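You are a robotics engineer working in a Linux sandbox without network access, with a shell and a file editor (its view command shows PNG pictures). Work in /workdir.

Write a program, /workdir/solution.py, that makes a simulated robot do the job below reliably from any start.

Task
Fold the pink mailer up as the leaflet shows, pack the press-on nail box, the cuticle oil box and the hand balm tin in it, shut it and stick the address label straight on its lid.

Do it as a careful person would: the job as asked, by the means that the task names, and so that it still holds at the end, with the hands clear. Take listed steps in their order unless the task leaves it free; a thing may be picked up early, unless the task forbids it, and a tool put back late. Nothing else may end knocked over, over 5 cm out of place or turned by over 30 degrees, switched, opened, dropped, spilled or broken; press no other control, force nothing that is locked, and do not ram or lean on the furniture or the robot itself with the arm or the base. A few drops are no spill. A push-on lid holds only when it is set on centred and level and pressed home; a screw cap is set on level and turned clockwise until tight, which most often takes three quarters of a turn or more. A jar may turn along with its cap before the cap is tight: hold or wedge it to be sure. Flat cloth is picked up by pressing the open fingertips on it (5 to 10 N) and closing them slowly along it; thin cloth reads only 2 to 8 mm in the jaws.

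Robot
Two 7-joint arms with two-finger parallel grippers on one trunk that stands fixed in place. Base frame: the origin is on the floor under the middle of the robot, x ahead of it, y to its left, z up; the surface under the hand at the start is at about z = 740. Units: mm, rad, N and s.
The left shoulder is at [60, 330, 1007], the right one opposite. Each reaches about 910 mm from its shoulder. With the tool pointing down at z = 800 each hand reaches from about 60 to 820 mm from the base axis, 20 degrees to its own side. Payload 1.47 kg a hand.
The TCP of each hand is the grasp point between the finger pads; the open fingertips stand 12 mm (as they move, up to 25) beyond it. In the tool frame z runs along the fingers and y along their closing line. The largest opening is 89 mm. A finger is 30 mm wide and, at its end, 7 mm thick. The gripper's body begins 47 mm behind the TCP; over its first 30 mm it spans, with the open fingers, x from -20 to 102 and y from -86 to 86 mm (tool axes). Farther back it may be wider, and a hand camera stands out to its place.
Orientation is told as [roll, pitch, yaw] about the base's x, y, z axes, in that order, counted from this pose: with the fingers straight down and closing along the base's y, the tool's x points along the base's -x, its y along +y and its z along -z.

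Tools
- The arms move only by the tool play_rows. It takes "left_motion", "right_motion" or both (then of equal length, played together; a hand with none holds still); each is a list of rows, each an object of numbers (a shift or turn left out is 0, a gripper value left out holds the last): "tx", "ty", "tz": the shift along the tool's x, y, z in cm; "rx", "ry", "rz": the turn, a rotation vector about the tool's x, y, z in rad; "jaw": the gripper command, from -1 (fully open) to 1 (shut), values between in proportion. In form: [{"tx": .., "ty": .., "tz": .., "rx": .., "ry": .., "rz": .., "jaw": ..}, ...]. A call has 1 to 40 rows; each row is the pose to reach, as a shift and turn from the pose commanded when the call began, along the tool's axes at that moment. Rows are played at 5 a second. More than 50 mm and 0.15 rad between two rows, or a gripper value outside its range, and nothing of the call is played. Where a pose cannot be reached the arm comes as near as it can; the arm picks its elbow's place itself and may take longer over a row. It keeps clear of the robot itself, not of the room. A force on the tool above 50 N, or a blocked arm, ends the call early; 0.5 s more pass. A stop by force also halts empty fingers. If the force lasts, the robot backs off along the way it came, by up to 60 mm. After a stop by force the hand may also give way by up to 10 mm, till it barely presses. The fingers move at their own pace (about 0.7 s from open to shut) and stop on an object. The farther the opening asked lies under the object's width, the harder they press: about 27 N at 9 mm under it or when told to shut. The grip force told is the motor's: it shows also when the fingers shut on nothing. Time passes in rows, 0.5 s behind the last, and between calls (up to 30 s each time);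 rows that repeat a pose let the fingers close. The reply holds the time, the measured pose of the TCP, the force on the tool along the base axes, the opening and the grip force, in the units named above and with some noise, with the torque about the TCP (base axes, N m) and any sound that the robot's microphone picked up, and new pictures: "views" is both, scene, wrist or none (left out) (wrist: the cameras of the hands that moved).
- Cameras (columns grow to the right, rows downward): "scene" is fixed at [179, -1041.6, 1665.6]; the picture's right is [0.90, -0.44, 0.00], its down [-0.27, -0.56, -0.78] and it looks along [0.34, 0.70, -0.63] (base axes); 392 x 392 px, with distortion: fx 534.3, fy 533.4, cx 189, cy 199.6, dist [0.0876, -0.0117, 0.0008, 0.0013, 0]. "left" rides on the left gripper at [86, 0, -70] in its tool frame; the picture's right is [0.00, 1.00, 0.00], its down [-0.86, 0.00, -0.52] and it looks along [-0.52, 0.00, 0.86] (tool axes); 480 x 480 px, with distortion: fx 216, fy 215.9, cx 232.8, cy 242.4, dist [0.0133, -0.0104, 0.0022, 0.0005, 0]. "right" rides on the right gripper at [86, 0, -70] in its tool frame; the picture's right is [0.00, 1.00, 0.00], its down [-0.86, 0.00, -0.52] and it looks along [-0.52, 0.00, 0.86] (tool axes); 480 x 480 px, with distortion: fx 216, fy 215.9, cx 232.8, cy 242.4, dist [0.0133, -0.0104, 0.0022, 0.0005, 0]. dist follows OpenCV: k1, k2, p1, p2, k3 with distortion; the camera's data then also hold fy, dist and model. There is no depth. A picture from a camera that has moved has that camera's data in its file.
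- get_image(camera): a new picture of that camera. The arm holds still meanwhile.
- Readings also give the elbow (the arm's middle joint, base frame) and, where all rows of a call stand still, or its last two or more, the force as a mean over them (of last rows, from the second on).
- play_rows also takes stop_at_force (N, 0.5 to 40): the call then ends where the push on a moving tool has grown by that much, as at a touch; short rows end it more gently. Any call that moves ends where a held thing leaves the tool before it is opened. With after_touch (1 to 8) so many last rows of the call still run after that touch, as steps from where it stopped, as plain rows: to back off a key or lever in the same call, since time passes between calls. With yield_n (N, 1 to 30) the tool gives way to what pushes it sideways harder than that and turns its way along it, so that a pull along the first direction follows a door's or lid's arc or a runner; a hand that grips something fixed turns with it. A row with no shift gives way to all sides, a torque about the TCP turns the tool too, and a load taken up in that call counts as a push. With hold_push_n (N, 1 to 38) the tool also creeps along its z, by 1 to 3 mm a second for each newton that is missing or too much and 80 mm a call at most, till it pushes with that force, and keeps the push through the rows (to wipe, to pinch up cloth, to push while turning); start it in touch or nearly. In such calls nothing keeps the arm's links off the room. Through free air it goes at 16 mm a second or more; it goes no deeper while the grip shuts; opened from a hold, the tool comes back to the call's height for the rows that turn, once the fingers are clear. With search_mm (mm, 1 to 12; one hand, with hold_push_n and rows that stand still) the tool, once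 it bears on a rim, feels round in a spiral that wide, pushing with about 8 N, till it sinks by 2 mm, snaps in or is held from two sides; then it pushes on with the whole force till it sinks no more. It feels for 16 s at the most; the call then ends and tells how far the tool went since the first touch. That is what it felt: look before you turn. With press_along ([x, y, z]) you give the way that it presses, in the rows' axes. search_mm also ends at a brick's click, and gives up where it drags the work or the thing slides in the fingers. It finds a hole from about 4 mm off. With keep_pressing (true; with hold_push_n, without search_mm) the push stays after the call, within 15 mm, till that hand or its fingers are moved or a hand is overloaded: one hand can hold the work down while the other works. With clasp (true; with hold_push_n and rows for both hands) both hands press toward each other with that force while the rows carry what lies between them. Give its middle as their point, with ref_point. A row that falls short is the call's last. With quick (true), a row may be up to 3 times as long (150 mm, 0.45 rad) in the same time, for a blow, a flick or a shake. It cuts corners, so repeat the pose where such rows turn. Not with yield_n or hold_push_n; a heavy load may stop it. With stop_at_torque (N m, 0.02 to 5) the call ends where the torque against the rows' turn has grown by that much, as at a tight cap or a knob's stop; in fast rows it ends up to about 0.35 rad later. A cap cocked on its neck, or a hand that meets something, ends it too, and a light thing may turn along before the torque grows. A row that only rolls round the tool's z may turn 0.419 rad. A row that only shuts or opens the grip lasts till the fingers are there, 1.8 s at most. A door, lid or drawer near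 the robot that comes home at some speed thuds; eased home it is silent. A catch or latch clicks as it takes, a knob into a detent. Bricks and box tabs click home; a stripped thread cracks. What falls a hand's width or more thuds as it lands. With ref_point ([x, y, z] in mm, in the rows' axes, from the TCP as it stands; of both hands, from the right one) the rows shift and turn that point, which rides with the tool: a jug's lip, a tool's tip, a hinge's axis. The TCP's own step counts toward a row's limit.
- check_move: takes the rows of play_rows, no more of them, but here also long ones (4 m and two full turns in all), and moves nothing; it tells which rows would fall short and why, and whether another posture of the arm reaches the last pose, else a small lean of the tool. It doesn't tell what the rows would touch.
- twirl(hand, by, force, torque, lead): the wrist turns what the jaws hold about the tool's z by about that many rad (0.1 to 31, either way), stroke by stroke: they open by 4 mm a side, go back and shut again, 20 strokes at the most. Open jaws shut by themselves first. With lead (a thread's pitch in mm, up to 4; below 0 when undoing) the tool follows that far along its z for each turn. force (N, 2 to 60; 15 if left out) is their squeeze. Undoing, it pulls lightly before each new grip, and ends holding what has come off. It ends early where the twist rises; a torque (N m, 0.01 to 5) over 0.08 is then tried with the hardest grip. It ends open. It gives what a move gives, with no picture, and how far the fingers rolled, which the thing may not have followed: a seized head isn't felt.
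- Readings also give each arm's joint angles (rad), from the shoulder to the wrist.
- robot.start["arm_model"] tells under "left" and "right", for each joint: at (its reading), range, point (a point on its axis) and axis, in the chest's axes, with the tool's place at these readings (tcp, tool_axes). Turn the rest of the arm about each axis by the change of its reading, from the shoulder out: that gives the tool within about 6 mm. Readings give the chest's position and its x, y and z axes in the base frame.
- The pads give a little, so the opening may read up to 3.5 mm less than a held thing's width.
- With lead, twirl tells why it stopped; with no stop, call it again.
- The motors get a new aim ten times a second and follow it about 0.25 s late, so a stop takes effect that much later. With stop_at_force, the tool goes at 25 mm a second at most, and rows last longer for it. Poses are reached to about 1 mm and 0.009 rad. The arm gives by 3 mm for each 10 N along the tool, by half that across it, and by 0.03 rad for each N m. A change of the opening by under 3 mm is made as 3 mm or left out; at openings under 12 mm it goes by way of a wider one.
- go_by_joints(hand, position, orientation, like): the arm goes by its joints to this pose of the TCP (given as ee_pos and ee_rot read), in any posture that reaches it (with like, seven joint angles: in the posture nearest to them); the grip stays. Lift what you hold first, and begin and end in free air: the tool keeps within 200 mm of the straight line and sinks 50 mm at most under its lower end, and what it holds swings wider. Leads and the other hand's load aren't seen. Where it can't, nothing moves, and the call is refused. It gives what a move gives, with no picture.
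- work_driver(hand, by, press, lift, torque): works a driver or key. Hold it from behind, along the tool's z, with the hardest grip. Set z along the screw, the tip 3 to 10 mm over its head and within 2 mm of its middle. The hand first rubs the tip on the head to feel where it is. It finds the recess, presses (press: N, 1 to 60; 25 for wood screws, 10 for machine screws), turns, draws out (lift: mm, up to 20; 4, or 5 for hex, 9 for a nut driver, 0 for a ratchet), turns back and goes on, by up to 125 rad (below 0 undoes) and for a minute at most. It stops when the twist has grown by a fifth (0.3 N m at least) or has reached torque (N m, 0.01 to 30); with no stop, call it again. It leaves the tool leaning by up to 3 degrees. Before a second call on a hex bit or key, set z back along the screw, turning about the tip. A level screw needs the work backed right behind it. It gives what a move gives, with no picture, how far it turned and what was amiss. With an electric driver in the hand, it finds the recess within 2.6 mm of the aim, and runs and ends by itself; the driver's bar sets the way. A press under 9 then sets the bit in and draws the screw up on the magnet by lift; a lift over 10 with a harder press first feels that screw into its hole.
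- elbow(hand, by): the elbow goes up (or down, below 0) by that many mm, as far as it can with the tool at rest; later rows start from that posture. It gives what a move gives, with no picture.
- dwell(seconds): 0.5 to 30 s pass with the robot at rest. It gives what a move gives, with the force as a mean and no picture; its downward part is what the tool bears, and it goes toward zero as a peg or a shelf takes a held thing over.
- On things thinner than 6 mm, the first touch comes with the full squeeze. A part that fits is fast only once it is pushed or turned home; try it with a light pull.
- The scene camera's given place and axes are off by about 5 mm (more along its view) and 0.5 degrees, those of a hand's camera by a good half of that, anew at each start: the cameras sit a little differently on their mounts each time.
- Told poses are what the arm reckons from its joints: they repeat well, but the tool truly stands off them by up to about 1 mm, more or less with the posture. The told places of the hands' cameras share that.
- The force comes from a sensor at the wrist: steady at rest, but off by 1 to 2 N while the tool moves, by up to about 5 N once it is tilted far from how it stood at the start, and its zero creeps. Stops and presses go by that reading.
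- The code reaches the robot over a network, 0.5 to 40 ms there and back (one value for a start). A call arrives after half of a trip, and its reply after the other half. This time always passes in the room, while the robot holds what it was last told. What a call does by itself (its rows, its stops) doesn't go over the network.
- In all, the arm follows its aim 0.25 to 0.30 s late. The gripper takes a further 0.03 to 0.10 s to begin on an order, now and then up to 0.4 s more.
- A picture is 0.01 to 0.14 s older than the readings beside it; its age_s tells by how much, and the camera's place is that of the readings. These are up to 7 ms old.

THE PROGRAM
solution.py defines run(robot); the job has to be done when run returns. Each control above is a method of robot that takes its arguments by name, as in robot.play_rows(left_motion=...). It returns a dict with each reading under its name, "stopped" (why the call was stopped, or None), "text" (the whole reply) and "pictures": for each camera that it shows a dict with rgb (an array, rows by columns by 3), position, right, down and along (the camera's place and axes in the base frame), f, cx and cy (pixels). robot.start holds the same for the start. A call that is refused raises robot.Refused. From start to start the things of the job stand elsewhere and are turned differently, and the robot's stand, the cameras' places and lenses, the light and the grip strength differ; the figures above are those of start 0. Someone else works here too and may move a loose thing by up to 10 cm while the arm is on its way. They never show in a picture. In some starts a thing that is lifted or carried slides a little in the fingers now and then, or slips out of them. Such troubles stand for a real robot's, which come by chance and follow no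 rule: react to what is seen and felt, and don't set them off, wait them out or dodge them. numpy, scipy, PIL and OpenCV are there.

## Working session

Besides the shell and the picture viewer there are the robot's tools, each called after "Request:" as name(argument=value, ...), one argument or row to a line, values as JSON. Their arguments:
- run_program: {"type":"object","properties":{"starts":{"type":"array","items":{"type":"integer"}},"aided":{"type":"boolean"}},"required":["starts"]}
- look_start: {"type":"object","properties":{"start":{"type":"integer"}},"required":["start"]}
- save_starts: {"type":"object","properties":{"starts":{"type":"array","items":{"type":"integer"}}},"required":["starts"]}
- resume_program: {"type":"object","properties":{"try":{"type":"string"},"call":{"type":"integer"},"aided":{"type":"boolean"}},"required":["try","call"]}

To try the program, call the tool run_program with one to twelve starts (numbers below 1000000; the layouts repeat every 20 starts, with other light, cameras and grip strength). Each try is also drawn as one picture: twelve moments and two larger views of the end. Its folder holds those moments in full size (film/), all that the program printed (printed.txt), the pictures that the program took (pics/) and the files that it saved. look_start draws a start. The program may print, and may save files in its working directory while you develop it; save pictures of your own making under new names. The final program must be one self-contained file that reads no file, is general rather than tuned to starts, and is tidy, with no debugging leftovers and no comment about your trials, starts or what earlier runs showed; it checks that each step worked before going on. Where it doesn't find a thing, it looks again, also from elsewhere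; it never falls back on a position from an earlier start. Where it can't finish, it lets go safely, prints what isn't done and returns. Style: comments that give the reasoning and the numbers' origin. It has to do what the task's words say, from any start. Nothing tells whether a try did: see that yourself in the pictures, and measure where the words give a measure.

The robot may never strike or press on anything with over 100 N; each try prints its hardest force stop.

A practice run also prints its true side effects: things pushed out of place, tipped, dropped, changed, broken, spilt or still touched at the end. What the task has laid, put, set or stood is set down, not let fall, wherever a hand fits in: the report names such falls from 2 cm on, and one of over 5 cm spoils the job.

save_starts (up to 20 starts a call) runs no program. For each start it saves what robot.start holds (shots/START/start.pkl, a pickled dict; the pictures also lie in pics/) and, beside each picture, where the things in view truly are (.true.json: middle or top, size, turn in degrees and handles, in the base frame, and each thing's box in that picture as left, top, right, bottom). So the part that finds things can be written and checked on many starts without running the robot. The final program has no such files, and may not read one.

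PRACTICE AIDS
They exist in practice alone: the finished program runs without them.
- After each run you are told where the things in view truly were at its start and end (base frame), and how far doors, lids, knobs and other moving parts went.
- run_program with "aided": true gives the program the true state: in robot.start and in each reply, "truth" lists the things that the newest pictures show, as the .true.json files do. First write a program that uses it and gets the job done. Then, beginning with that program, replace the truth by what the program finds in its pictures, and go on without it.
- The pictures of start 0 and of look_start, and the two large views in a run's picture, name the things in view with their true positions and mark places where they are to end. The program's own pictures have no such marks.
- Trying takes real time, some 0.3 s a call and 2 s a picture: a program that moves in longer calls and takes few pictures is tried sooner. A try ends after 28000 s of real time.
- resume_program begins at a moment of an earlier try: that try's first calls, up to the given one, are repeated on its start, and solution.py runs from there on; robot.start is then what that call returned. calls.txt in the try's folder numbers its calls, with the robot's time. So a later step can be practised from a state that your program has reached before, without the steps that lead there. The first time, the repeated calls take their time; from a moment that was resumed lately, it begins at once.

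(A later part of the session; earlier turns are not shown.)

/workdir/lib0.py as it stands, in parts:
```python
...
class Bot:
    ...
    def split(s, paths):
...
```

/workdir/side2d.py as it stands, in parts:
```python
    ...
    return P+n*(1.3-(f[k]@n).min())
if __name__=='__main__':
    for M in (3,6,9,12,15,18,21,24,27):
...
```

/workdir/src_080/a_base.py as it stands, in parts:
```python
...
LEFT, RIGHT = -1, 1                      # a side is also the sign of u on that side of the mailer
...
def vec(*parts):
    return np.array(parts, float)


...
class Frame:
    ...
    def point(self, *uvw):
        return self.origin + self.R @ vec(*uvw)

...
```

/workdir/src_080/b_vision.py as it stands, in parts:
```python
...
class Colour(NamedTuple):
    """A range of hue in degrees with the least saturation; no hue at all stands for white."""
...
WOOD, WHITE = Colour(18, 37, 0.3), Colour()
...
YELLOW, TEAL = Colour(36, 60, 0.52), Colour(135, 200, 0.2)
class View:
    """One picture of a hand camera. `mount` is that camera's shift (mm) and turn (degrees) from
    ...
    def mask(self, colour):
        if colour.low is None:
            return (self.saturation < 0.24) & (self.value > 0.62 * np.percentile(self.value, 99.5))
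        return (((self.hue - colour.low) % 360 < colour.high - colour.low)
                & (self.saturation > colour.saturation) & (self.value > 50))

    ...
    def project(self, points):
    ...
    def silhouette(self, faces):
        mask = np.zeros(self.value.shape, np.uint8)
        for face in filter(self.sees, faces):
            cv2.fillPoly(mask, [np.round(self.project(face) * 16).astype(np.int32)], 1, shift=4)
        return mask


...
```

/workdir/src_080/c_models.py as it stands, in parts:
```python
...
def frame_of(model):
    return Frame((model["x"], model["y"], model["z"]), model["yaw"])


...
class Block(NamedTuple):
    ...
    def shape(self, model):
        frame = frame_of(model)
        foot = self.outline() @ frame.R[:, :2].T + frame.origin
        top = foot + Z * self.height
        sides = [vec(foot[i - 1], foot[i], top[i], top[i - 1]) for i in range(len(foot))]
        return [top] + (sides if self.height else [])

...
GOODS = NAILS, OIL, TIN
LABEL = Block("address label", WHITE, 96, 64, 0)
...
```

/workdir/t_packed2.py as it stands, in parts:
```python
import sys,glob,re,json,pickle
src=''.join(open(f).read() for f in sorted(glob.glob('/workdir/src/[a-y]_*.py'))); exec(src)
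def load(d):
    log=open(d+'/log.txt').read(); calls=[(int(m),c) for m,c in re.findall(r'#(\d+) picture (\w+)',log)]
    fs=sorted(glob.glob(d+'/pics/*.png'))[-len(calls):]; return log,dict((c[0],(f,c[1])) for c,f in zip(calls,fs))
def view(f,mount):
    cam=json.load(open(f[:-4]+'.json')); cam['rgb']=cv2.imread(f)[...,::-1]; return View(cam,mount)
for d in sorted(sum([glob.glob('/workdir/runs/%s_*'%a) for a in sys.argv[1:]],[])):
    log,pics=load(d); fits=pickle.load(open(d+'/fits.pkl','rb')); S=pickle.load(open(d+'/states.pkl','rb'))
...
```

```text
truly, at the end (base frame, mm): pink mailer middle [458.0, -26.0, 741.0], turned -91.0 degrees; address label middle [459.0, -47.0, 800.0], turned -91.0 degrees; label feeder middle [582.0, -290.0, 777.0], turned -85.0 degrees; pink mailer right wall top middle [455.0, -121.0, 801.0], turned to 89.2 degrees (shut 90.0, open 0.0); pink mailer left wall top middle [460.0, 69.0, 801.0], turned to 78.5 degrees (shut 90.0, open 0.0); pink mailer right outer wall middle [455.0, -125.0, 771.0], turned to 89.5 degrees (shut 90.0, open 0.0); pink mailer left outer wall middle [460.0, 72.0, 771.0], turned to 89.6 degrees (shut 90.0, open 0.0); pink mailer right inner wall middle [455.0, -118.0, 772.0], turned to 90.1 degrees (shut 90.0, open 0.0); pink mailer left inner wall middle [460.0, 65.0, 773.0], turned to 100.7 degrees (shut 90.0, open 0.0); pink mailer left lid wing middle [460.0, 60.0, 776.0], turned to 91.9 degrees (shut 90.0, open 0.0); pink mailer right lid wing middle [456.0, -108.0, 777.0], turned to 103.2 degrees (shut 90.0, open 0.0); pink mailer lid middle [458.0, -26.0, 798.0], turned to 91.4 degrees (shut 90.0, open 0.0); pink mailer front wall middle [398.0, -25.0, 771.0], turned to 89.4 degrees (shut 90.0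, open 0.0); pink mailer tuck flap middle [401.0, -25.0, 770.0], turned to 88.1 degrees (shut 90.0, open 0.0); pink mailer back wall middle [516.0, -28.0, 771.0], turned to 90.8 degrees (shut 90.0, open 0.0)
truly, parts that move: pink mailer left inner wall turns from 90 (shut) to 0 (open) degrees: 0 at the start, 0 to 108.1 on the way, 100.7 at the end; pink mailer left wall top turns from 90 (shut) to 0 (open) degrees: 0 at the start, 0 to 85.1 on the way, 78.5 at the end; pink mailer right front ear turns from 90 (shut) to 0 (open) degrees: -0 at the start, -0 to 91.2 on the way, 89.5 at the end; pink mailer left outer wall turns from 90 (shut) to 0 (open) degrees: -0 at the start, -1.9 to 90.4 on the way, 89.6 at the end; pink mailer front wall turns from 90 (shut) to 0 (open) degrees: 0 at the start, -22.6 to 91.3 on the way, 89.4 at the end; pink mailer left back ear turns from 90 (shut) to 0 (open) degrees: 0 at the start, -0.3 to 90.4 on the way, 89.5 at the end; pink mailer left front ear turns from 90 (shut) to 0 (open) degrees: -0 at the start, -0 to 90.1 on the way, 89.5 at the end; pink mailer right outer wall turns from 90 (shut) to 0 (open) degrees: -0 at the start, -0 to 90.4 on the way, 89.5 at the end
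Could not roll the left side wall: the walls do not stand upright.

start 128: the program ran to its end; ended at 556 s after 298 calls; force stops 0; side effects: none; picture: runs/080_start128/film.png
truly, at the start (base frame, mm): pink mailer middle [502.0, -87.0, 741.0], turned -93.0 degrees; press-on nail box middle [469.0, 211.0, 748.0], turned -91.0 degrees; pink mailer inside top [506.0, -87.0, 743.0], turned -93.0 degrees; cuticle oil box middle [577.0, 215.0, 750.0], turned -66.0 degrees; hand balm tin middle [638.0, 133.0, 749.0], turned -90.0 degrees; address label middle [537.0, -437.0, 815.0], turned -92.0 degrees; pink mailer left inner wall middle [512.0, 106.0, 741.0], turned to 0.0 degrees (shut 90.0, open 0.0); pink mailer left wall top middle [510.0, 74.0, 741.0], turned to 0.0 degrees (shut 90.0, open 0.0); pink mailer right front ear middle [409.0, -203.0, 741.0], turned to -0.0 degrees (shut 90.0, open 0.0); pink mailer left outer wall middle [509.0, 41.0, 741.0], turned to -0.0 degrees (shut 90.0, open 0.0); pink mailer right outer wall middle [496.0, -214.0, 741.0], turned to -0.0 degrees (shut 90.0, open 0.0); pink mailer front wall middle [414.0, -82.0, 741.0], turned to 0.0 degrees (shut 90.0, open 0.0); pink mailer left back ear middle [595.0, 30.0, 741.0], turned to 0.0 degrees (shut 90.0, open 0.0); pink mailer right wall top middle [494.0, -247.0, 741.0], turned to 0.0 degrees (shut 90.0, open 0.0); pink mailer right inner wall middle [492.0, -279.0, 741.0], turned to 0.0 degrees (shut 90.0, open 0.0); pink mailer left front ear middle [421.0, 39.0, 741.0], turned to -0.0 degrees (shut 90.0, open 0.0)
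truly, at the end (base frame, mm): pink mailer middle [451.0, -117.0, 741.0], turned -90.0 degrees; address label middle [452.0, -137.0, 800.0], turned -90.0 degrees; pink mailer right wall top middle [451.0, -212.0, 801.0], turned to 90.2 degrees (shut 90.0, open 0.0); pink mailer left wall top middle [451.0, -22.0, 801.0], turned to 84.3 degrees (shut 90.0, open 0.0); label feeder middle [588.0, -438.0, 777.0], turned -92.0 degrees; pink mailer right outer wall middle [451.0, -215.0, 771.0], turned to 89.5 degrees (shut 90.0, open 0.0); pink mailer left outer wall middle [451.0, -18.0, 771.0], turned to 89.6 degrees (shut 90.0, open 0.0); pink mailer right inner wall middle [451.0, -208.0, 771.0], turned to 89.1 degrees (shut 90.0, open 0.0); pink mailer right lid wing middle [452.0, -199.0, 777.0], turned to 103.2 degrees (shut 90.0, open 0.0); pink mailer left inner wall middle [451.0, -26.0, 772.0], turned to 94.9 degrees (shut 90.0, open 0.0); pink mailer left lid wing middle [452.0, -31.0, 776.0], turned to 91.7 degrees (shut 90.0, open 0.0); pink mailer lid middle [452.0, -117.0, 798.0], turned to 91.5 degrees (shut 90.0, open 0.0); pink mailer front wall middle [392.0, -117.0, 771.0], turned to 89.4 degrees (shut 90.0, open 0.0); pink mailer tuck flap middle [395.0, -117.0, 770.0], turned to 88.1 degrees (shut 90.0, open 0.0); pink mailer back wall middle [510.0, -117.0, 771.0], turned to 90.8 degrees (shut 90.0, open 0.0)
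truly, parts that move: pink mailer left inner wall turns from 90 (shut) to 0 (open) degrees: 0 at the start, 0 to 101 on the way, 94.9 at the end; pink mailer left wall top turns from 90 (shut) to 0 (open) degrees: 0 at the start, 0 to 98.3 on the way, 84.3 at the end; pink mailer right front ear turns from 90 (shut) to 0 (open) degrees: -0 at the start, -0 to 91.5 on the way, 89.5 at the end; pink mailer left outer wall turns from 90 (shut) to 0 (open) degrees: -0 at the start, -1.9 to 90.5 on the way, 89.6 at the end; pink mailer right outer wall turns from 90 (shut) to 0 (open) degrees: -0 at the start, -0 to 90.4 on the way, 89.5 at the end; pink mailer front wall turns from 90 (shut) to 0 (open) degrees: 0 at the start, -25.4 to 91.8 on the way, 89.4 at the end; pink mailer left back ear turns from 90 (shut) to 0 (open) degrees: 0 at the start, -0.3 to 90.1 on the way, 89.5 at the end; pink mailer right wall top turns from 90 (shut) to 0 (open) degrees: 0 at the start, 0 to 99.3 on the way, 90.2 at the end

start 130: the program ran to its end; ended at 130 s after 91 calls; force stops 0; side effects: none; picture: runs/080_start130/film.png
truly, at the start (base frame, mm): pink mailer middle [592.0, -117.0, 741.0], turned -112.0 degrees; press-on nail box middle [588.0, 176.0, 748.0], turned -103.0 degrees; pink mailer inside top [596.0, -119.0, 743.0], turned -112.0 degrees; cuticle oil box middle [664.0, 184.0, 750.0], turned -82.0 degrees; hand balm tin middle [737.0, 144.0, 749.0], turned -86.0 degrees; address label middle [656.0, -427.0, 815.0], turned -103.0 degrees; pink mailer right front ear middle [466.0, -197.0, 741.0], turned to -0.0 degrees (shut 90.0, open 0.0); pink mailer front wall middle [510.0, -84.0, 741.0], turned to 0.0 degrees (shut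 90.0, open 0.0); pink mailer right outer wall middle [544.0, -236.0, 741.0], turned to -0.0 degrees (shut 90.0, open 0.0); pink mailer right wall top middle [532.0, -266.0, 741.0], turned to 0.0 degrees (shut 90.0, open 0.0); pink mailer left front ear middle [557.0, 28.0, 741.0], turned to -0.0 degrees (shut 90.0, open 0.0); pink mailer right inner wall middle [520.0, -296.0, 741.0], turned to 0.0 degrees (shut 90.0, open 0.0); pink mailer right back ear middle [627.0, -262.0, 741.0], turned to 0.0 degrees (shut 90.0, open 0.0); pink mailer left inner wall middle [664.0, 62.0, 741.0], turned to 0.0 degrees (shut 90.0, open 0.0); pink mailer left wall top middle [652.0, 32.0, 741.0], turned to 0.0 degrees (shut 90.0, open 0.0); pink mailer left outer wall middle [640.0, 2.0, 741.0], turned to -0.0 degrees (shut 90.0, open 0.0)
truly, at the end (base frame, mm): pink mailer middle [501.0, -103.0, 741.0], turned -97.0 degrees; press-on nail box middle [588.0, 176.0, 748.0], turned -103.0 degrees; pink mailer inside top [505.0, -103.0, 743.0], turned -97.0 degrees; cuticle oil box middle [664.0, 184.0, 750.0], turned -82.0 degrees; hand balm tin middle [737.0, 144.0, 749.0], turned -86.0 degrees; address label middle [656.0, -427.0, 815.0], turned -103.0 degrees; pink mailer tuck flap middle [664.0, -124.0, 911.0], turned to 1.2 degrees (shut 90.0, open 0.0); pink mailer lid middle [623.0, -118.0, 839.0], turned to 4.1 degrees (shut 90.0, open 0.0); pink mailer right lid wing middle [609.0, -226.0, 840.0], turned to 0.6 degrees (shut 90.0, open 0.0); pink mailer left lid wing middle [637.0, -11.0, 840.0], turned to 0.1 degrees (shut 90.0, open 0.0); pink mailer right front ear middle [421.0, -215.0, 769.0], turned to -2.5 degrees (shut 90.0, open 0.0); pink mailer back wall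 middle [577.0, -113.0, 766.0], turned to 55.1 degrees (shut 90.0, open 0.0); pink mailer right back ear middle [561.0, -233.0, 765.0], turned to 0.1 degrees (shut 90.0, open 0.0); pink mailer right inner wall middle [477.0, -295.0, 742.0], turned to 0.0 degrees (shut 90.0, open 0.0); pink mailer right wall top middle [481.0, -263.0, 742.0], turned to 0.0 degrees (shut 90.0, open 0.0); pink mailer right outer wall middle [485.0, -230.0, 742.0], turned to 0.1 degrees (shut 90.0, open 0.0)
truly, parts that move: pink mailer right front ear turns from 90 (shut) to 0 (open) degrees: -0 at the start, -2.5 to -0 on the way, -2.5 at the end; pink mailer front wall turns from 90 (shut) to 0 (open) degrees: 0 at the start, -22.4 to 143.9 on the way, 79.6 at the end; pink mailer right outer wall turns from 90 (shut) to 0 (open) degrees: -0 at the start, -0 to 0.5 on the way, 0.1 at the end; pink mailer right wall top turns from 90 (shut) to 0 (open) degrees: 0 at the start, 0 to 0 on the way, 0 at the end; pink mailer left front ear turns from 90 (shut) to 0 (open) degrees: -0 at the start, -15.9 to -0 on the way, -2.4 at the end; pink mailer right inner wall turns from 90 (shut) to 0 (open) degrees: 0 at the start, 0 to 0 on the way, 0 at the end; pink mailer right back ear turns from 90 (shut) to 0 (open) degrees: 0 at the start, 0 to 0.1 on the way, 0.1 at the end; pink mailer left inner wall turns from 90 (shut) to 0 (open) degrees: 0 at the start, 0 to 0 on the way, 0 at the end
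Could not raise the back wall: the mailer does not look as it should.
Could not raise the back wall: the mailer does not look as it should.
Could not raise the back wall: the mailer does not look as it should.
Not done: raise the back wall, fold the left ears in, fold the right ears in, roll the left side wall, roll the right side wall, set the tray in place, pack the goods, fold the lid's flaps, shut the lid, lay the label on, press the label down.

start 136: the program ran to its end; ended at 598 s after 335 calls; force stops 0; side effects: none; picture: runs/080_start136/film.png
truly, at the start (base frame, mm): pink mailer middle [496.0, 41.0, 741.0], turned -95.0 degrees; press-on nail box middle [462.0, 344.0, 748.0], turned 173.0 degrees; pink mailer inside top [499.0, 41.0, 743.0], turned -95.0 degrees; cuticle oil box middle [575.0, 414.0, 750.0], turned -143.0 degrees; hand balm tin middle [626.0, 316.0, 749.0], turned -91.0 degrees; address label middle [517.0, -253.0, 815.0], turned -77.0 degrees; pink mailer right front ear middle [397.0, -71.0, 741.0], turned to -0.0 degrees (shut 90.0, open 0.0); pink mailer left inner wall middle [514.0, 233.0, 741.0], turned to 0.0 degrees (shut 90.0, open 0.0); pink mailer right outer wall middle [483.0, -86.0, 741.0], turned to -0.0 degrees (shut 90.0, open 0.0); pink mailer front wall middle [408.0, 49.0, 741.0], turned to 0.0 degrees (shut 90.0, open 0.0); pink mailer right wall top middle [480.0, -119.0, 741.0], turned to 0.0 degrees (shut 90.0, open 0.0); pink mailer left wall top middle [511.0, 201.0, 741.0], turned to 0.0 degrees (shut 90.0, open 0.0); pink mailer right inner wall middle [477.0, -151.0, 741.0], turned to 0.0 degrees (shut 90.0, open 0.0); pink mailer left front ear middle [420.0, 170.0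, 741.0], turned to -0.0 degrees (shut 90.0, open 0.0); pink mailer left outer wall middle [508.0, 168.0, 741.0], turned to -0.0 degrees (shut 90.0, open 0.0); pink mailer right back ear middle [571.0, -88.0, 741.0], turned to 0.0 degrees (shut 90.0, open 0.0)
truly, at the end (base frame, mm): pink mailer middle [421.0, 15.0, 741.0], turned -89.0 degrees; address label middle [423.0, -5.0, 800.0], turned -89.0 degrees; pink mailer right wall top middle [423.0, -80.0, 801.0], turned to 88.4 degrees (shut 90.0, open 0.0); pink mailer left wall top middle [420.0, 110.0, 801.0], turned to 87.1 degrees (shut 90.0, open 0.0); label feeder middle [567.0, -242.0, 777.0], turned -77.0 degrees; pink mailer right outer wall middle [423.0, -84.0, 771.0], turned to 89.5 degrees (shut 90.0, open 0.0); pink mailer left outer wall middle [420.0, 113.0, 771.0], turned to 89.5 degrees (shut 90.0, open 0.0); pink mailer right inner wall middle [423.0, -76.0, 772.0], turned to 90.9 degrees (shut 90.0, open 0.0); pink mailer left inner wall middle [420.0, 106.0, 772.0], turned to 92.2 degrees (shut 90.0, open 0.0); pink mailer left lid wing middle [420.0, 101.0, 776.0], turned to 92.0 degrees (shut 90.0, open 0.0); pink mailer right lid wing middle [423.0, -67.0, 777.0], turned to 103.2 degrees (shut 90.0, open 0.0); pink mailer lid middle [422.0, 15.0, 798.0], turned to 91.2 degrees (shut 90.0, open 0.0); pink mailer front wall middle [362.0, 14.0, 771.0], turned to 89.3 degrees (shut 90.0, open 0.0); pink mailer tuck flap middle [365.0, 14.0, 770.0], turned to 88.4 degrees (shut 90.0, open 0.0); pink mailer back wall middle [480.0, 16.0, 771.0], turned to 91.1 degrees (shut 90.0, open 0.0)
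truly, parts that move: pink mailer right front ear turns from 90 (shut) to 0 (open) degrees: -0 at the start, -0 to 91.4 on the way, 89.5 at the end; pink mailer left inner wall turns from 90 (shut) to 0 (open) degrees: 0 at the start, 0 to 100.3 on the way, 92.2 at the end; pink mailer right outer wall turns from 90 (shut) to 0 (open) degrees: -0 at the start, -0 to 90.4 on the way, 89.5 at the end; pink mailer front wall turns from 90 (shut) to 0 (open) degrees: 0 at the start, -23.4 to 91.3 on the way, 89.3 at the end; pink mailer right wall top turns from 90 (shut) to 0 (open) degrees: 0 at the start, 0 to 99.1 on the way, 88.4 at the end; pink mailer left wall top turns from 90 (shut) to 0 (open) degrees: 0 at the start, 0 to 98.9 on the way, 87.1 at the end; pink mailer right inner wall turns from 90 (shut) to 0 (open) degrees: 0 at the start, 0 to 100.4 on the way, 90.9 at the end; pink mailer left front ear turns from 90 (shut) to 0 (open) degrees: -0 at the start, -0 to 90.1 on the way, 89.5 at the end

start 138: the program ran to its end; ended at 554 s after 296 calls; force stops 0; side effects: none; picture: runs/080_start138/film.png
truly, at the start (base frame, mm): pink mailer middle [488.0, 1.0, 741.0], turned -76.0 degrees; press-on nail box middle [475.0, 316.0, 748.0], turned -123.0 degrees; pink mailer inside top [492.0, 2.0, 743.0], turned -76.0 degrees; cuticle oil box middle [562.0, 261.0, 750.0], turned -83.0 degrees; hand balm tin middle [631.0, 247.0, 749.0], turned -81.0 degrees; address label middle [484.0, -355.0, 815.0], turned -74.0 degrees; pink mailer left inner wall middle [440.0, 188.0, 741.0], turned to 0.0 degrees (shut 90.0, open 0.0); pink mailer left wall top middle [448.0, 157.0, 741.0], turned to 0.0 degrees (shut 90.0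, open 0.0); pink mailer right front ear middle [434.0, -138.0, 741.0], turned to -0.0 degrees (shut 90.0, open 0.0); pink mailer right outer wall middle [520.0, -123.0, 741.0], turned to -0.0 degrees (shut 90.0, open 0.0); pink mailer left outer wall middle [456.0, 125.0, 741.0], turned to -0.0 degrees (shut 90.0, open 0.0); pink mailer right wall top middle [528.0, -155.0, 741.0], turned to 0.0 degrees (shut 90.0, open 0.0); pink mailer left back ear middle [543.0, 140.0, 741.0], turned to 0.0 degrees (shut 90.0, open 0.0); pink mailer front wall middle [403.0, -21.0, 741.0], turned to 0.0 degrees (shut 90.0, open 0.0); pink mailer right inner wall middle [536.0, -186.0, 741.0], turned to 0.0 degrees (shut 90.0, open 0.0); pink mailer left front ear middle [374.0, 97.0, 741.0], turned to -0.0 degrees (shut 90.0, open 0.0)
truly, at the end (base frame, mm): pink mailer middle [408.0, -64.0, 741.0], turned -91.0 degrees; address label middle [409.0, -85.0, 800.0], turned -90.0 degrees; label feeder middle [533.0, -341.0, 777.0], turned -74.0 degrees; pink mailer right wall top middle [407.0, -159.0, 801.0], turned to 88.1 degrees (shut 90.0, open 0.0); pink mailer left wall top middle [409.0, 32.0, 801.0], turned to 87.7 degrees (shut 90.0, open 0.0); pink mailer right outer wall middle [407.0, -162.0, 771.0], turned to 89.5 degrees (shut 90.0, open 0.0); pink mailer left outer wall middle [409.0, 35.0, 771.0], turned to 89.5 degrees (shut 90.0, open 0.0); pink mailer right inner wall middle [407.0, -155.0, 772.0], turned to 91.2 degrees (shut 90.0, open 0.0); pink mailer left lid wing middle [409.0, 23.0, 776.0], turned to 91.5 degrees (shut 90.0, open 0.0); pink mailer left inner wall middle [409.0, 28.0, 772.0], turned to 91.6 degrees (shut 90.0, open 0.0); pink mailer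 right lid wing middle [408.0, -146.0, 777.0], turned to 103.2 degrees (shut 90.0, open 0.0); pink mailer lid middle [409.0, -64.0, 798.0], turned to 91.2 degrees (shut 90.0, open 0.0); pink mailer front wall middle [349.0, -63.0, 771.0], turned to 89.3 degrees (shut 90.0, open 0.0); pink mailer tuck flap middle [352.0, -63.0, 770.0], turned to 88.4 degrees (shut 90.0, open 0.0); pink mailer back wall middle [467.0, -64.0, 771.0], turned to 91.1 degrees (shut 90.0, open 0.0)
truly, parts that move: pink mailer left inner wall turns from 90 (shut) to 0 (open) degrees: 0 at the start, 0 to 100.5 on the way, 91.6 at the end; pink mailer left wall top turns from 90 (shut) to 0 (open) degrees: 0 at the start, 0 to 99.1 on the way, 87.7 at the end; pink mailer right front ear turns from 90 (shut) to 0 (open) degrees: -0 at the start, -0 to 91.3 on the way, 89.5 at the end; pink mailer right outer wall turns from 90 (shut) to 0 (open) degrees: -0 at the start, -0 to 90.4 on the way, 89.5 at the end; pink mailer left outer wall turns from 90 (shut) to 0 (open) degrees: -0 at the start, -2 to 90.4 on the way, 89.5 at the end; pink mailer right wall top turns from 90 (shut) to 0 (open) degrees: 0 at the start, 0 to 99.3 on the way, 88.1 at the end; pink mailer left back ear turns from 90 (shut) to 0 (open) degrees: 0 at the start, 0 to 90.1 on the way, 89.5 at the end; pink mailer front wall turns from 90 (shut) to 0 (open) degrees: 0 at the start, -24.6 to 90.8 on the way, 89.3 at the end

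start 139: the program ran to its end; ended at 630 s after 341 calls; force stops 1, the hardest at 62 N; side effects: none; picture: runs/080_start139/film.png
truly, at the start (base frame, mm): pink mailer middle [507.0, -167.0, 741.0], turned -57.0 degrees; press-on nail box middle [451.0, 178.0, 748.0], turned 115.0 degrees; pink mailer inside top [510.0, -165.0, 743.0], turned -57.0 degrees; cuticle oil box middle [555.0, 234.0, 750.0], turned 9.0 degrees; hand balm tin middle [639.0, 122.0, 749.0], turned -96.0 degrees; address label middle [482.0, -438.0, 815.0], turned -100.0 degrees; pink mailer left inner wall middle [401.0, -6.0, 741.0], turned to 0.0 degrees (shut 90.0, open 0.0); pink mailer left back ear middle [513.0, -18.0, 741.0], turned to 0.0 degrees (shut 90.0, open 0.0); pink mailer left wall top middle [419.0, -33.0, 741.0], turned to 0.0 degrees (shut 90.0, open 0.0); pink mailer front wall middle [433.0, -216.0, 741.0], turned to 0.0 degrees (shut 90.0, open 0.0); pink mailer left outer wall middle [437.0, -60.0, 741.0], turned to -0.0 degrees (shut 90.0, open 0.0); pink mailer left lid wing middle [595.0, 20.0, 741.0], turned to 0.0 degrees (shut 90.0, open 0.0); pink mailer left front ear middle [367.0, -114.0, 741.0], turned to -0.0 degrees (shut 90.0, open 0.0); pink mailer right front ear middle [500.0, -317.0, 741.0], turned to -0.0 degrees (shut 90.0, open 0.0); pink mailer back wall middle [581.0, -119.0, 741.0], turned to -0.0 degrees (shut 90.0, open 0.0); pink mailer right outer wall middle [577.0, -275.0, 741.0], turned to -0.0 degrees (shut 90.0, open 0.0)
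truly, at the end (base frame, mm): pink mailer middle [410.0, -153.0, 741.0], turned -89.0 degrees; address label middle [409.0, -173.0, 800.0], turned -90.0 degrees; label feeder middle [533.0, -446.0, 777.0], turned -100.0 degrees; pink mailer right wall top middle [411.0, -248.0, 801.0], turned to 88.3 degrees (shut 90.0, open 0.0); pink mailer left wall top middle [409.0, -58.0, 801.0], turned to 84.9 degrees (shut 90.0, open 0.0); pink mailer right outer wall middle [411.0, -251.0, 771.0], turned to 89.5 degrees (shut 90.0, open 0.0); pink mailer left outer wall middle [409.0, -54.0, 771.0], turned to 89.5 degrees (shut 90.0, open 0.0); pink mailer right inner wall middle [411.0, -244.0, 772.0], turned to 91.0 degrees (shut 90.0, open 0.0); pink mailer left inner wall middle [409.0, -62.0, 772.0], turned to 94.4 degrees (shut 90.0, open 0.0); pink mailer left lid wing middle [409.0, -66.0, 776.0], turned to 91.5 degrees (shut 90.0, open 0.0); pink mailer right lid wing middle [411.0, -235.0, 777.0], turned to 103.2 degrees (shut 90.0, open 0.0); pink mailer lid middle [410.0, -153.0, 798.0], turned to 91.4 degrees (shut 90.0, open 0.0); pink mailer front wall middle [350.0, -154.0, 771.0], turned to 89.4 degrees (shut 90.0, open 0.0); pink mailer tuck flap middle [353.0, -154.0, 770.0], turned to 88.1 degrees (shut 90.0, open 0.0); pink mailer back wall middle [468.0, -152.0, 771.0], turned to 90.9 degrees (shut 90.0, open 0.0)
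truly, parts that move: pink mailer left inner wall turns from 90 (shut) to 0 (open) degrees: 0 at the start, 0 to 106.3 on the way, 94.4 at the end; pink mailer left back ear turns from 90 (shut) to 0 (open) degrees: 0 at the start, 0 to 90.2 on the way, 89.5 at the end; pink mailer left wall top turns from 90 (shut) to 0 (open) degrees: 0 at the start, 0 to 95.7 on the way, 84.9 at the end; pink mailer front wall turns from 90 (shut) to 0 (open) degrees: 0 at the start, -24.8 to 90.7 on the way, 89.4 at the end; pink mailer left outer wall turns from 90 (shut) to 0 (open) degrees: -0 at the start, -1.9 to 90.4 on the way, 89.5 at the end; pink mailer left lid wing turns from 90 (shut) to 0 (open) degrees: 0 at the start, -1 to 172 on the way, 91.5 at the end; pink mailer left front ear turns from 90 (shut) to 0 (open) degrees: -0 at the start, -0 to 90.1 on the way, 89.5 at the end; pink mailer right front ear turns from 90 (shut) to 0 (open) degrees: -0 at the start, -0 to 91.3 on the way, 89.5 at the end
Could not roll the left side wall: the walls do not stand upright.

start 140: the program ran to its end; ended at 556 s after 298 calls; force stops 0; side effects: none; picture: runs/080_start140/film.png
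truly, at the start (base frame, mm): pink mailer middle [543.0, -113.0, 741.0], turned -74.0 degrees; press-on nail box middle [511.0, 213.0, 748.0], turned -100.0 degrees; pink mailer inside top [546.0, -112.0, 743.0], turned -74.0 degrees; cuticle oil box middle [623.0, 210.0, 750.0], turned 48.0 degrees; hand balm tin middle [696.0, 126.0, 749.0], turned -86.0 degrees; address label middle [532.0, -436.0, 815.0], turned -99.0 degrees; label feeder middle [583.0, -443.0, 777.0], turned -99.0 degrees; pink mailer right inner wall middle [597.0, -298.0, 741.0], turned to 0.0 degrees (shut 90.0, open 0.0); pink mailer right wall top middle [588.0, -267.0, 741.0], turned to 0.0 degrees (shut 90.0, open 0.0); pink mailer right outer wall middle [579.0, -236.0, 741.0], turned to -0.0 degrees (shut 90.0, open 0.0); pink mailer right front ear middle [493.0, -254.0, 741.0], turned to -0.0 degrees (shut 90.0, open 0.0); pink mailer right back ear middle [660.0, -204.0, 741.0], turned to 0.0 degrees (shut 90.0, open 0.0); pink mailer front wall middle [458.0, -138.0, 741.0], turned to 0.0 degrees (shut 90.0, open 0.0); pink mailer right lid wing middle [743.0, -167.0, 741.0], turned to 0.0 degrees (shut 90.0, open 0.0); pink mailer back wall middle [628.0, -88.0, 741.0], turned to -0.0 degrees (shut 90.0, open 0.0); pink mailer left inner wall middle [488.0, 72.0, 741.0], turned to 0.0 degrees (shut 90.0, open 0.0)
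truly, at the end (base frame, mm): pink mailer middle [446.0, -117.0, 741.0], turned -89.0 degrees; address label middle [447.0, -137.0, 801.0], turned -91.0 degrees; pink mailer left wall top middle [445.0, -21.0, 801.0], turned to 86.5 degrees (shut 90.0, open 0.0); label feeder middle [583.0, -443.0, 777.0], turned -99.0 degrees; pink mailer right wall top middle [447.0, -212.0, 801.0], turned to 87.5 degrees (shut 90.0, open 0.0); pink mailer left outer wall middle [445.0, -18.0, 771.0], turned to 89.5 degrees (shut 90.0, open 0.0); pink mailer right outer wall middle [447.0, -215.0, 771.0], turned to 89.5 degrees (shut 90.0, open 0.0); pink mailer left lid wing middle [445.0, -30.0, 777.0], turned to 91.4 degrees (shut 90.0, open 0.0); pink mailer left inner wall middle [445.0, -25.0, 772.0], turned to 92.8 degrees (shut 90.0, open 0.0); pink mailer right inner wall middle [447.0, -208.0, 772.0], turned to 91.8 degrees (shut 90.0, open 0.0); pink mailer right lid wing middle [447.0, -199.0, 778.0], turned to 103.2 degrees (shut 90.0, open 0.0); pink mailer lid middle [446.0, -117.0, 799.0], turned to 90.4 degrees (shut 90.0, open 0.0); pink mailer tuck flap middle [390.0, -117.0, 772.0], turned to 89.2 degrees (shut 90.0, open 0.0); pink mailer front wall middle [387.0, -117.0, 771.0], turned to 89.4 degrees (shut 90.0, open 0.0); pink mailer back wall middle [504.0, -116.0, 771.0], turned to 90.9 degrees (shut 90.0, open 0.0)
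truly, parts that move: pink mailer right inner wall turns from 90 (shut) to 0 (open) degrees: 0 at the start, 0 to 100.2 on the way, 91.8 at the end; pink mailer right wall top turns from 90 (shut) to 0 (open) degrees: 0 at the start, 0 to 99.4 on the way, 87.5 at the end; pink mailer right outer wall turns from 90 (shut) to 0 (open) degrees: -0 at the start, -0 to 90.4 on the way, 89.5 at the end; pink mailer right front ear turns from 90 (shut) to 0 (open) degrees: -0 at the start, -0 to 91.3 on the way, 89.5 at the end; pink mailer right back ear turns from 90 (shut) to 0 (open) degrees: 0 at the start, -0.1 to 91 on the way, 89.5 at the end; pink mailer front wall turns from 90 (shut) to 0 (open) degrees: 0 at the start, -19.6 to 93 on the way, 89.4 at the end; pink mailer right lid wing turns from 90 (shut) to 0 (open) degrees: 0 at the start, -1.7 to 172 on the way, 103.2 at the end; pink mailer back wall turns from 90 (shut) to 0 (open) degrees: -0 at the start, -0 to 137.8 on the way, 90.9 at the end
```

```bash
cd /workdir && ls runs/080_start121/pics | head -30 | tr '\n' ' '; cat > t_survey.py <<'EOF'
import sys,glob,re,json,pickle
src=''.join(open(f).read() for f in sorted(glob.glob('/workdir/src/[a-y]_*.py'))); exec(src)
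def view(f,mount):
    cam=json.load(open(f[:-4]+'.json')); cam['rgb']=cv2.imread(f)[...,::-1]; return View(cam,mount)
def survey_views(d):
    fs=[f for f in sorted(glob.glob(d+'/pics/*.png')) if not f.split('/')[-1].startswith('000') and 'scene' not in f][:10]
    mounts={LEFT:np.zeros(6),RIGHT:np.zeros(6)}
    return [view(f,mounts[LEFT if 'left' in f else RIGHT]) for f in fs],mounts,fs
if __name__=='__main__':
    d=glob.glob('/workdir/runs/'+sys.argv[1].replace('_','_start'))[0]
    views,mounts,fs=survey_views(d); P=vec(*map(float,sys.argv[2:5])); tiles=[]
    for v,f in zip(views,fs):
        px=v.project(P[None])[0]
        if not(10<px[0]<470 and 10<px[1]<390): continue
        x,y=px.astype(int); im=cv2.copyMakeBorder(cv2.imread(f),50,50,50,50,0)[y:y+100,x:x+100]
        m=cv2.copyMakeBorder(v.mask(YELLOW).astype(np.uint8)*255,50,50,50,50,0)[y:y+100,x:x+100]; w=cv2.copyMakeBorder(v.mask(WOOD).astype(np.uint8)*255,50,50,50,50,0)[y:y+100,x:x+100]
        tiles.append(cv2.resize(np.vstack([im,np.dstack([w//2,m,m])]),None,fx=1.6,fy=1.6))
        print(f[-14:],px.round(),'hue',np.round(np.percentile(v.hue[y-3:y+4,x-3:x+4],[10,50,90])),'sat',np.round(np.percentile(v.saturation[y-3:y+4,x-3:x+4],[10,50,90]),2),'wood',np.round(np.percentile(v.hue[v.mask(Colour(10,50,.25))],[5,50,95])),np.round(np.percentile(v.saturation[v.mask(WOOD)],[5,50,95]),2))
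    cv2.imwrite('v/a.png',np.hstack(tiles))
EOF
python3 t_survey.py 080_121 668 158 760
```

```text
000_left.json 000_left.png 000_right.json 000_right.png 000_scene.json 000_scene.png 005_left.json 005_left.png 006_right.json 006_right.png 009_left.json 009_left.png 010_right.json 010_right.png 012_left.json 012_left.png 013_right.json 013_right.png 016_left.json 016_left.png 017_right.json 017_right.png 019_left.json 019_left.png 020_right.json 020_right.png 023_left.json 023_left.png 024_right.json 024_right.png s/005_left.png [271. 263.] hue [36. 37. 37.] sat [0.75 0.76 0.78] wood [18. 23. 25.] [0.34 0.57 0.63]
s/009_left.png [ 98. 230.] hue [35. 35. 36.] sat [0.75 0.77 0.79] wood [19. 23. 26.] [0.35 0.58 0.65]
s/016_left.png [424.  51.] hue [35. 36. 36.] sat [0.78 0.79 0.8 ] wood [18. 23. 27.] [0.35 0.56 0.69]
s/019_left.png [350.  52.] hue [35. 36. 36.] sat [0.78 0.79 0.81] wood [17. 23. 26.] [0.34 0.56 0.64]
/020_right.png [217. 343.] hue [40. 41. 41.] sat [0.67 0.69 0.72] wood [18. 24. 27.] [0.32 0.4  0.53]
```

View /workdir/v/a.png

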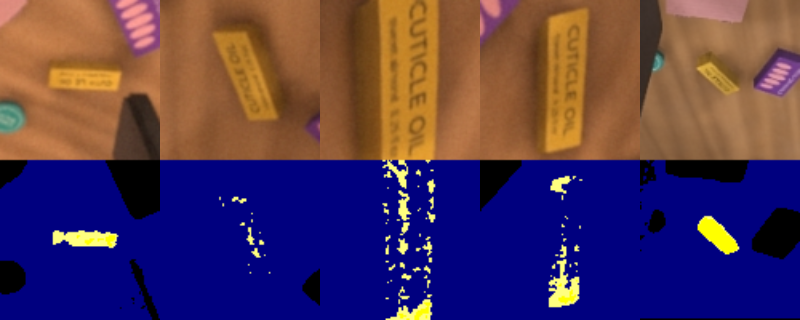

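```bash
cd /workdir && cat > t_col.py <<'EOF'
from t_survey import *
import os
out=[];seen=set()
for d in sorted(glob.glob('/workdir/runs/07[1-9]_*'))+['/workdir/runs/080_start121']:
    n=int(d.split('start')[1])
    if n in seen: continue
    try:
        S=pickle.load(open((d if n!=121 else '/workdir/runs/078_start101')+'/states.pkl','rb')); st=pickle.loads(S[1])[2]; assert 0 in S
    except Exception: continue
    seen.add(n); views,mounts,fs=survey_views(d)
    for side in ('left','right'):
        r={}
        for v,f in zip(views,fs):
            if side not in f: continue
            raw=np.asarray(v.camera['rgb'],np.float32)
            r.setdefault('body',[]).append(raw[440:470,200:280].reshape(-1,3))
            r.setdefault('wood',[]).append(v.rgb[v.mask(Colour(10,45,.25))][::50])
            for b in GOODS+(LABEL,):
                m=st['things'][b.name]; top=b.shape(m)[0]; c=top.mean(0); s=v.silhouette([c+(top-c)*.8])>0; s[388:]=0
                if ((top-v.position)@v.axes[2]).min()>50: r.setdefault(b.name,[]).append(v.rgb[s])
            top=frame_of(st['mailer']); s=v.silhouette([np.array([top.point(*p) for p in ((90,55,2),(-90,55,2),(-90,-55,2),(90,-55,2))])])>0; s[388:]=0
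            r.setdefault('pink',[]).append(v.rgb[s])
        out.append((n,side,{k:np.vstack(x) for k,x in r.items()}))
pickle.dump(out,open('/tmp/col.pkl','wb')); print(len(out))
EOF
python3 t_col.py && cat > /tmp/col2.py <<'EOF'
import pickle,numpy as np
np.set_printoptions(precision=2,suppress=True,linewidth=150)
out=pickle.load(open('/tmp/col.pkl','rb'))
def hs(c):
    r,g,b=c.T; return np.degrees(np.angle(r-(g+b)/2+.866j*(g-b))),1-c.min(-1)/np.maximum(c.max(-1),1)
woods=np.array([np.median(r['wood']/r['wood'][:,1:2],0) for _,_,r in out]); bodies=np.array([np.median(r['body'],0) for _,_,r in out])
print('wood',np.percentile(woods,[0,50,100],axis=0).tolist()); print('body',np.percentile(bodies/bodies[:,1:2],[0,50,100],axis=0).round(2).tolist(),np.percentile(bodies[:,1],[0,50,100]))
for name,gain in (('none',np.ones_like(woods)),('body',bodies[:,1:2]/bodies*np.median(bodies/bodies[:,1:2],0)),('wood',np.median(woods,0)/woods)):
    print(name)
    for k in out[0][2]:
        H=[[np.median(x) for x in hs(r[k]*g)] for (_,_,r),g in zip(out,gain) if len(r.get(k,[]))>150]
        if H: H=np.array(H); print('  %-18s'%k,len(H),'hue',np.percentile(H[:,0],[0,3,50,97,100]).round(),'sat',np.percentile(H[:,1],[0,3,50,97,100]))
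EOF
python3 /tmp/col2.py
```

```text
98
wood [[1.1807911396026611, 1.0, 0.6658298969268799], [1.3249477744102478, 1.0, 0.7203012406826019], [1.5183314085006714, 1.0, 0.7848188877105713]]
body [[1.01, 1.0, 0.79], [1.12, 1.0, 0.89], [1.31, 1.0, 0.97]] [118. 156. 214.]
none
  body               98 hue [21. 22. 28. 35. 49.] sat [0.08 0.12 0.22 0.31 0.4 ]
  wood               98 hue [23. 25. 28. 31. 34.] sat [0.35 0.38 0.46 0.51 0.55]
  press-on nail box  98 hue [-73. -71. -47.  25.  26.] sat [0.29 0.31 0.37 0.43 0.5 ]
  cuticle oil box    72 hue [35. 39. 42. 49. 58.] sat [0.45 0.64 0.71 0.75 0.78]
  hand balm tin      79 hue [ 23.  27. 167. 174. 176.] sat [0.26 0.28 0.42 0.49 0.49]
  address label      98 hue [-157.   15.   37.   57.  117.] sat [0.01 0.01 0.11 0.2  0.36]
  pink               98 hue [-4. -1.  5.  9. 11.] sat [0.22 0.26 0.33 0.4  0.48]
body
  body               98 hue [23. 26. 28. 35. 40.] sat [0.14 0.17 0.21 0.25 0.26]
  wood               98 hue [27. 27. 28. 33. 36.] sat [0.31 0.36 0.43 0.52 0.53]
  press-on nail box  98 hue [-86. -78. -44.  24.  25.] sat [0.25 0.31 0.36 0.42 0.46]
  cuticle oil box    72 hue [40. 40. 42. 47. 67.] sat [0.41 0.64 0.71 0.74 0.74]
  hand balm tin      79 hue [ 24.  27. 166. 173. 175.] sat [0.25 0.27 0.42 0.48 0.51]
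  address label      98 hue [-163. -150.   34.  112.  144.] sat [0.03 0.03 0.11 0.2  0.3 ]
  pink               98 hue [-3.  0.  5.  8.  8.] sat [0.22 0.26 0.33 0.37 0.38]
wood
  body               98 hue [19. 21. 28. 32. 37.] sat [0.13 0.14 0.24 0.3  0.38]
  wood               98 hue [27. 27. 28. 29. 31.] sat [0.42 0.45 0.46 0.46 0.46]
  press-on nail box  98 hue [-77. -74. -46.  26.  27.] sat [0.3  0.34 0.37 0.42 0.47]
  cuticle oil box    72 hue [41. 41. 43. 44. 55.] sat [0.48 0.66 0.7  0.73 0.73]
  hand balm tin      79 hue [ 28.  30. 172. 175. 175.] sat [0.31 0.32 0.43 0.48 0.49]
  address label      98 hue [-160.  -28.   35.   59.   78.] sat [0.02 0.03 0.1  0.19 0.26]
  pink               98 hue [-3. -1.  6. 11. 12.] sat [0.28 0.28 0.33 0.38 0.4 ]
```

```bash
cd /workdir && python3 - <<'EOF'
import cv2,numpy as np
d='runs/080_start121/pics/'
ims=[cv2.resize(cv2.imread(d+n+'.png'),(240,240),interpolation=cv2.INTER_AREA) for n in ('000_left','005_left','012_left','019_left','000_right','006_right','013_right','020_right')]
cv2.imwrite('v/a.png',np.vstack([np.hstack(ims[:4]),np.hstack(ims[4:])]))
EOF
cat > /tmp/col3.py <<'EOF'
import sys; sys.path.insert(0,'/workdir')
from t_survey import *
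np.set_printoptions(precision=3,suppress=True,linewidth=150)
D=[];seen=set()
for d in sorted(glob.glob('/workdir/runs/07[1-9]_*')+glob.glob('/workdir/runs/080_*')):
    n=int(d.split('start')[1])
    if n in seen or not glob.glob(d+'/states.pkl') and '080' not in d: continue
    if '080' not in d and 0 not in pickle.load(open(d+'/states.pkl','rb')): continue
    seen.add(n); views,mounts,fs=survey_views(d)
    for side in ('left','right'):
        vs=[view(d+'/pics/000_%s.png'%side,None)]+[v for v,f in zip(views,fs) if side in f]
        G=np.array([np.log(np.median((lambda c:c/c[:,1:2])(v.rgb[v.mask(Colour(14,42,.25))]),0))[[0,2]] for v in vs])
        D.append(G-np.median(G[1:],0))
D=np.array(D); print(len(D)); print(D.mean(0).T); print(D.std(0).T); print(np.abs(D).max(0).T)
EOF
python3 /tmp/col3.py
```

```text
120
[[ 0.001  0.007  0.002 -0.004  0.    -0.004]
 [ 0.014 -0.019 -0.009  0.014 -0.     0.011]]
[[0.018 0.006 0.004 0.005 0.005 0.006]
 [0.057 0.016 0.013 0.015 0.008 0.015]]
[[0.057 0.03  0.013 0.026 0.015 0.02 ]
 [0.161 0.073 0.045 0.06  0.028 0.051]]
```

View /workdir/v/a.png

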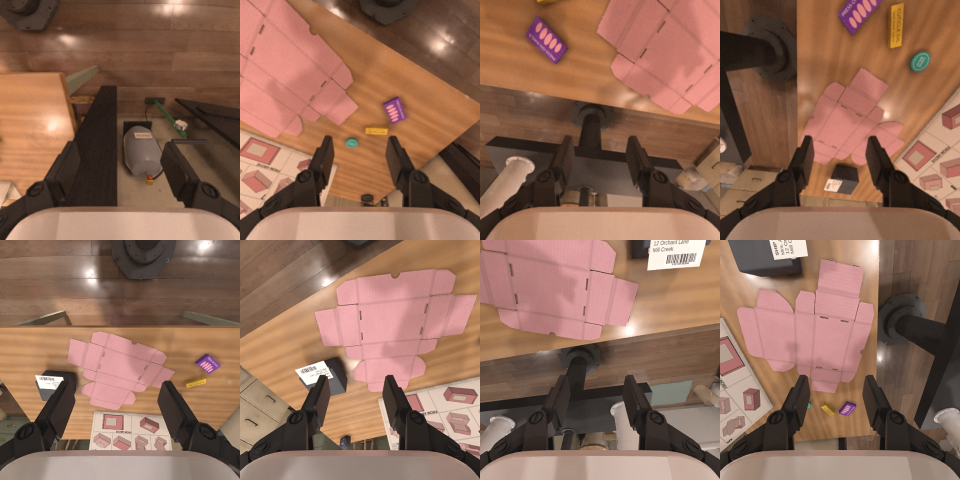

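View /workdir/runs/080_start130/film.png

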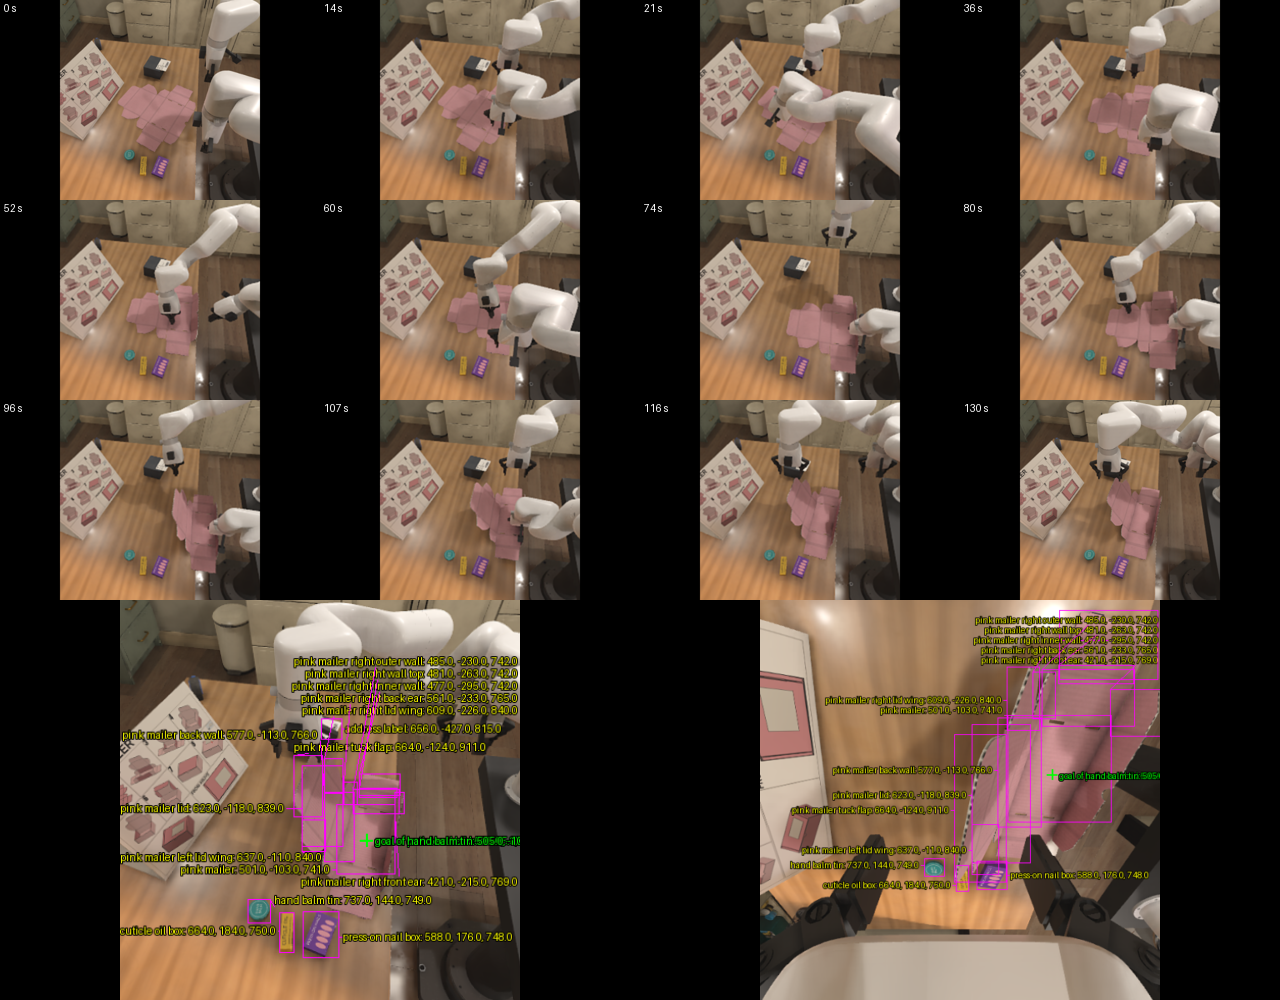

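```bash
cd /workdir && ls runs/080_start130; sed -n '24,75p' runs/080_start130/calls.txt | cut -c1-150
```

```text
calls.txt
film
film.png
pics
printed.txt
solution.py
24 28.8 s get_image
25 28.8 s get_image
26 31.3 s play_rows
27 36.3 s go_by_joints
28 38.1 s play_rows
29 38.9 s play_rows
30 40.7 s play_rows
31 43.6 s play_rows
32 52.2 s play_rows
33 53.2 s play_rows
34 55.9 s play_rows
35 60.1 s go_by_joints
36 62.6 s play_rows
37 64.7 s play_rows
38 64.7 s get_image
39 64.7 s get_image
40 67.0 s play_rows
41 69.8 s play_rows
42 71.0 s play_rows
43 71.7 s play_rows
44 71.7 s get_image
45 71.8 s get_image
46 74.3 s play_rows
47 76.6 s play_rows
48 78.9 s play_rows
49 79.6 s play_rows
50 81.3 s play_rows
51 85.7 s play_rows
52 87.4 s play_rows
53 89.3 s play_rows
54 96.1 s play_rows
55 98.6 s play_rows
56 99.3 s play_rows
57 101.5 s play_rows
58 103.6 s play_rows
59 103.6 s get_image
60 103.6 s get_image
61 104.0 s get_image
62 104.1 s get_image
63 104.3 s get_image
64 104.4 s get_image
65 107.5 s play_rows
66 108.6 s play_rows
67 109.7 s play_rows
68 112.7 s play_rows
69 116.3 s play_rows
70 117.8 s play_rows
71 117.8 s get_image
72 117.8 s get_image
73 120.0 s get_image
74 120.1 s get_image
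75 120.5 s get_image
```

```bash
cd /workdir && ls runs/080_start130/pics | grep png | tr '\n' ' '; python3 - <<'EOF'
import cv2,numpy as np,glob,json
d='/workdir/runs/080_start130/pics/'
fs=[f for f in sorted(glob.glob(d+'*.png')) if 55<int(f.split('/')[-1][:3])<75][:8]
print([f[-13:] for f in fs])
fs=[fs[0],fs[1],fs[6],fs[7]]
for f in fs: print(np.round(json.load(open(f[:-4]+'.json'))['position']))
ims=[cv2.resize(cv2.imread(f),(330,330),interpolation=cv2.INTER_AREA) for f in fs]
cv2.imwrite('v/a.png',np.hstack(ims))
EOF
```

```text
000_left.png 000_right.png 000_scene.png 003_left.png 004_right.png 007_left.png 008_right.png 010_left.png 011_right.png 015_left.png 016_right.png 018_left.png 019_right.png 022_left.png 023_right.png 028_left.png 029_right.png 046_left.png 047_right.png 053_right.png 054_left.png 073_right.png 074_left.png 075_right.png 076_left.png 077_right.png 078_left.png 087_left.png 088_right.png 089_left.png 090_right.png 091_left.png 092_right.png 093_left.png 094_right.png 099_left.png 100_right.png 101_left.png 102_right.png 103_left.png 104_right.png 105_left.png 106_right.png ['073_right.png', '/074_left.png']Traceback (most recent call last):
  File "<stdin>", line 5, in <module>
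IndexError: list index out of range
```

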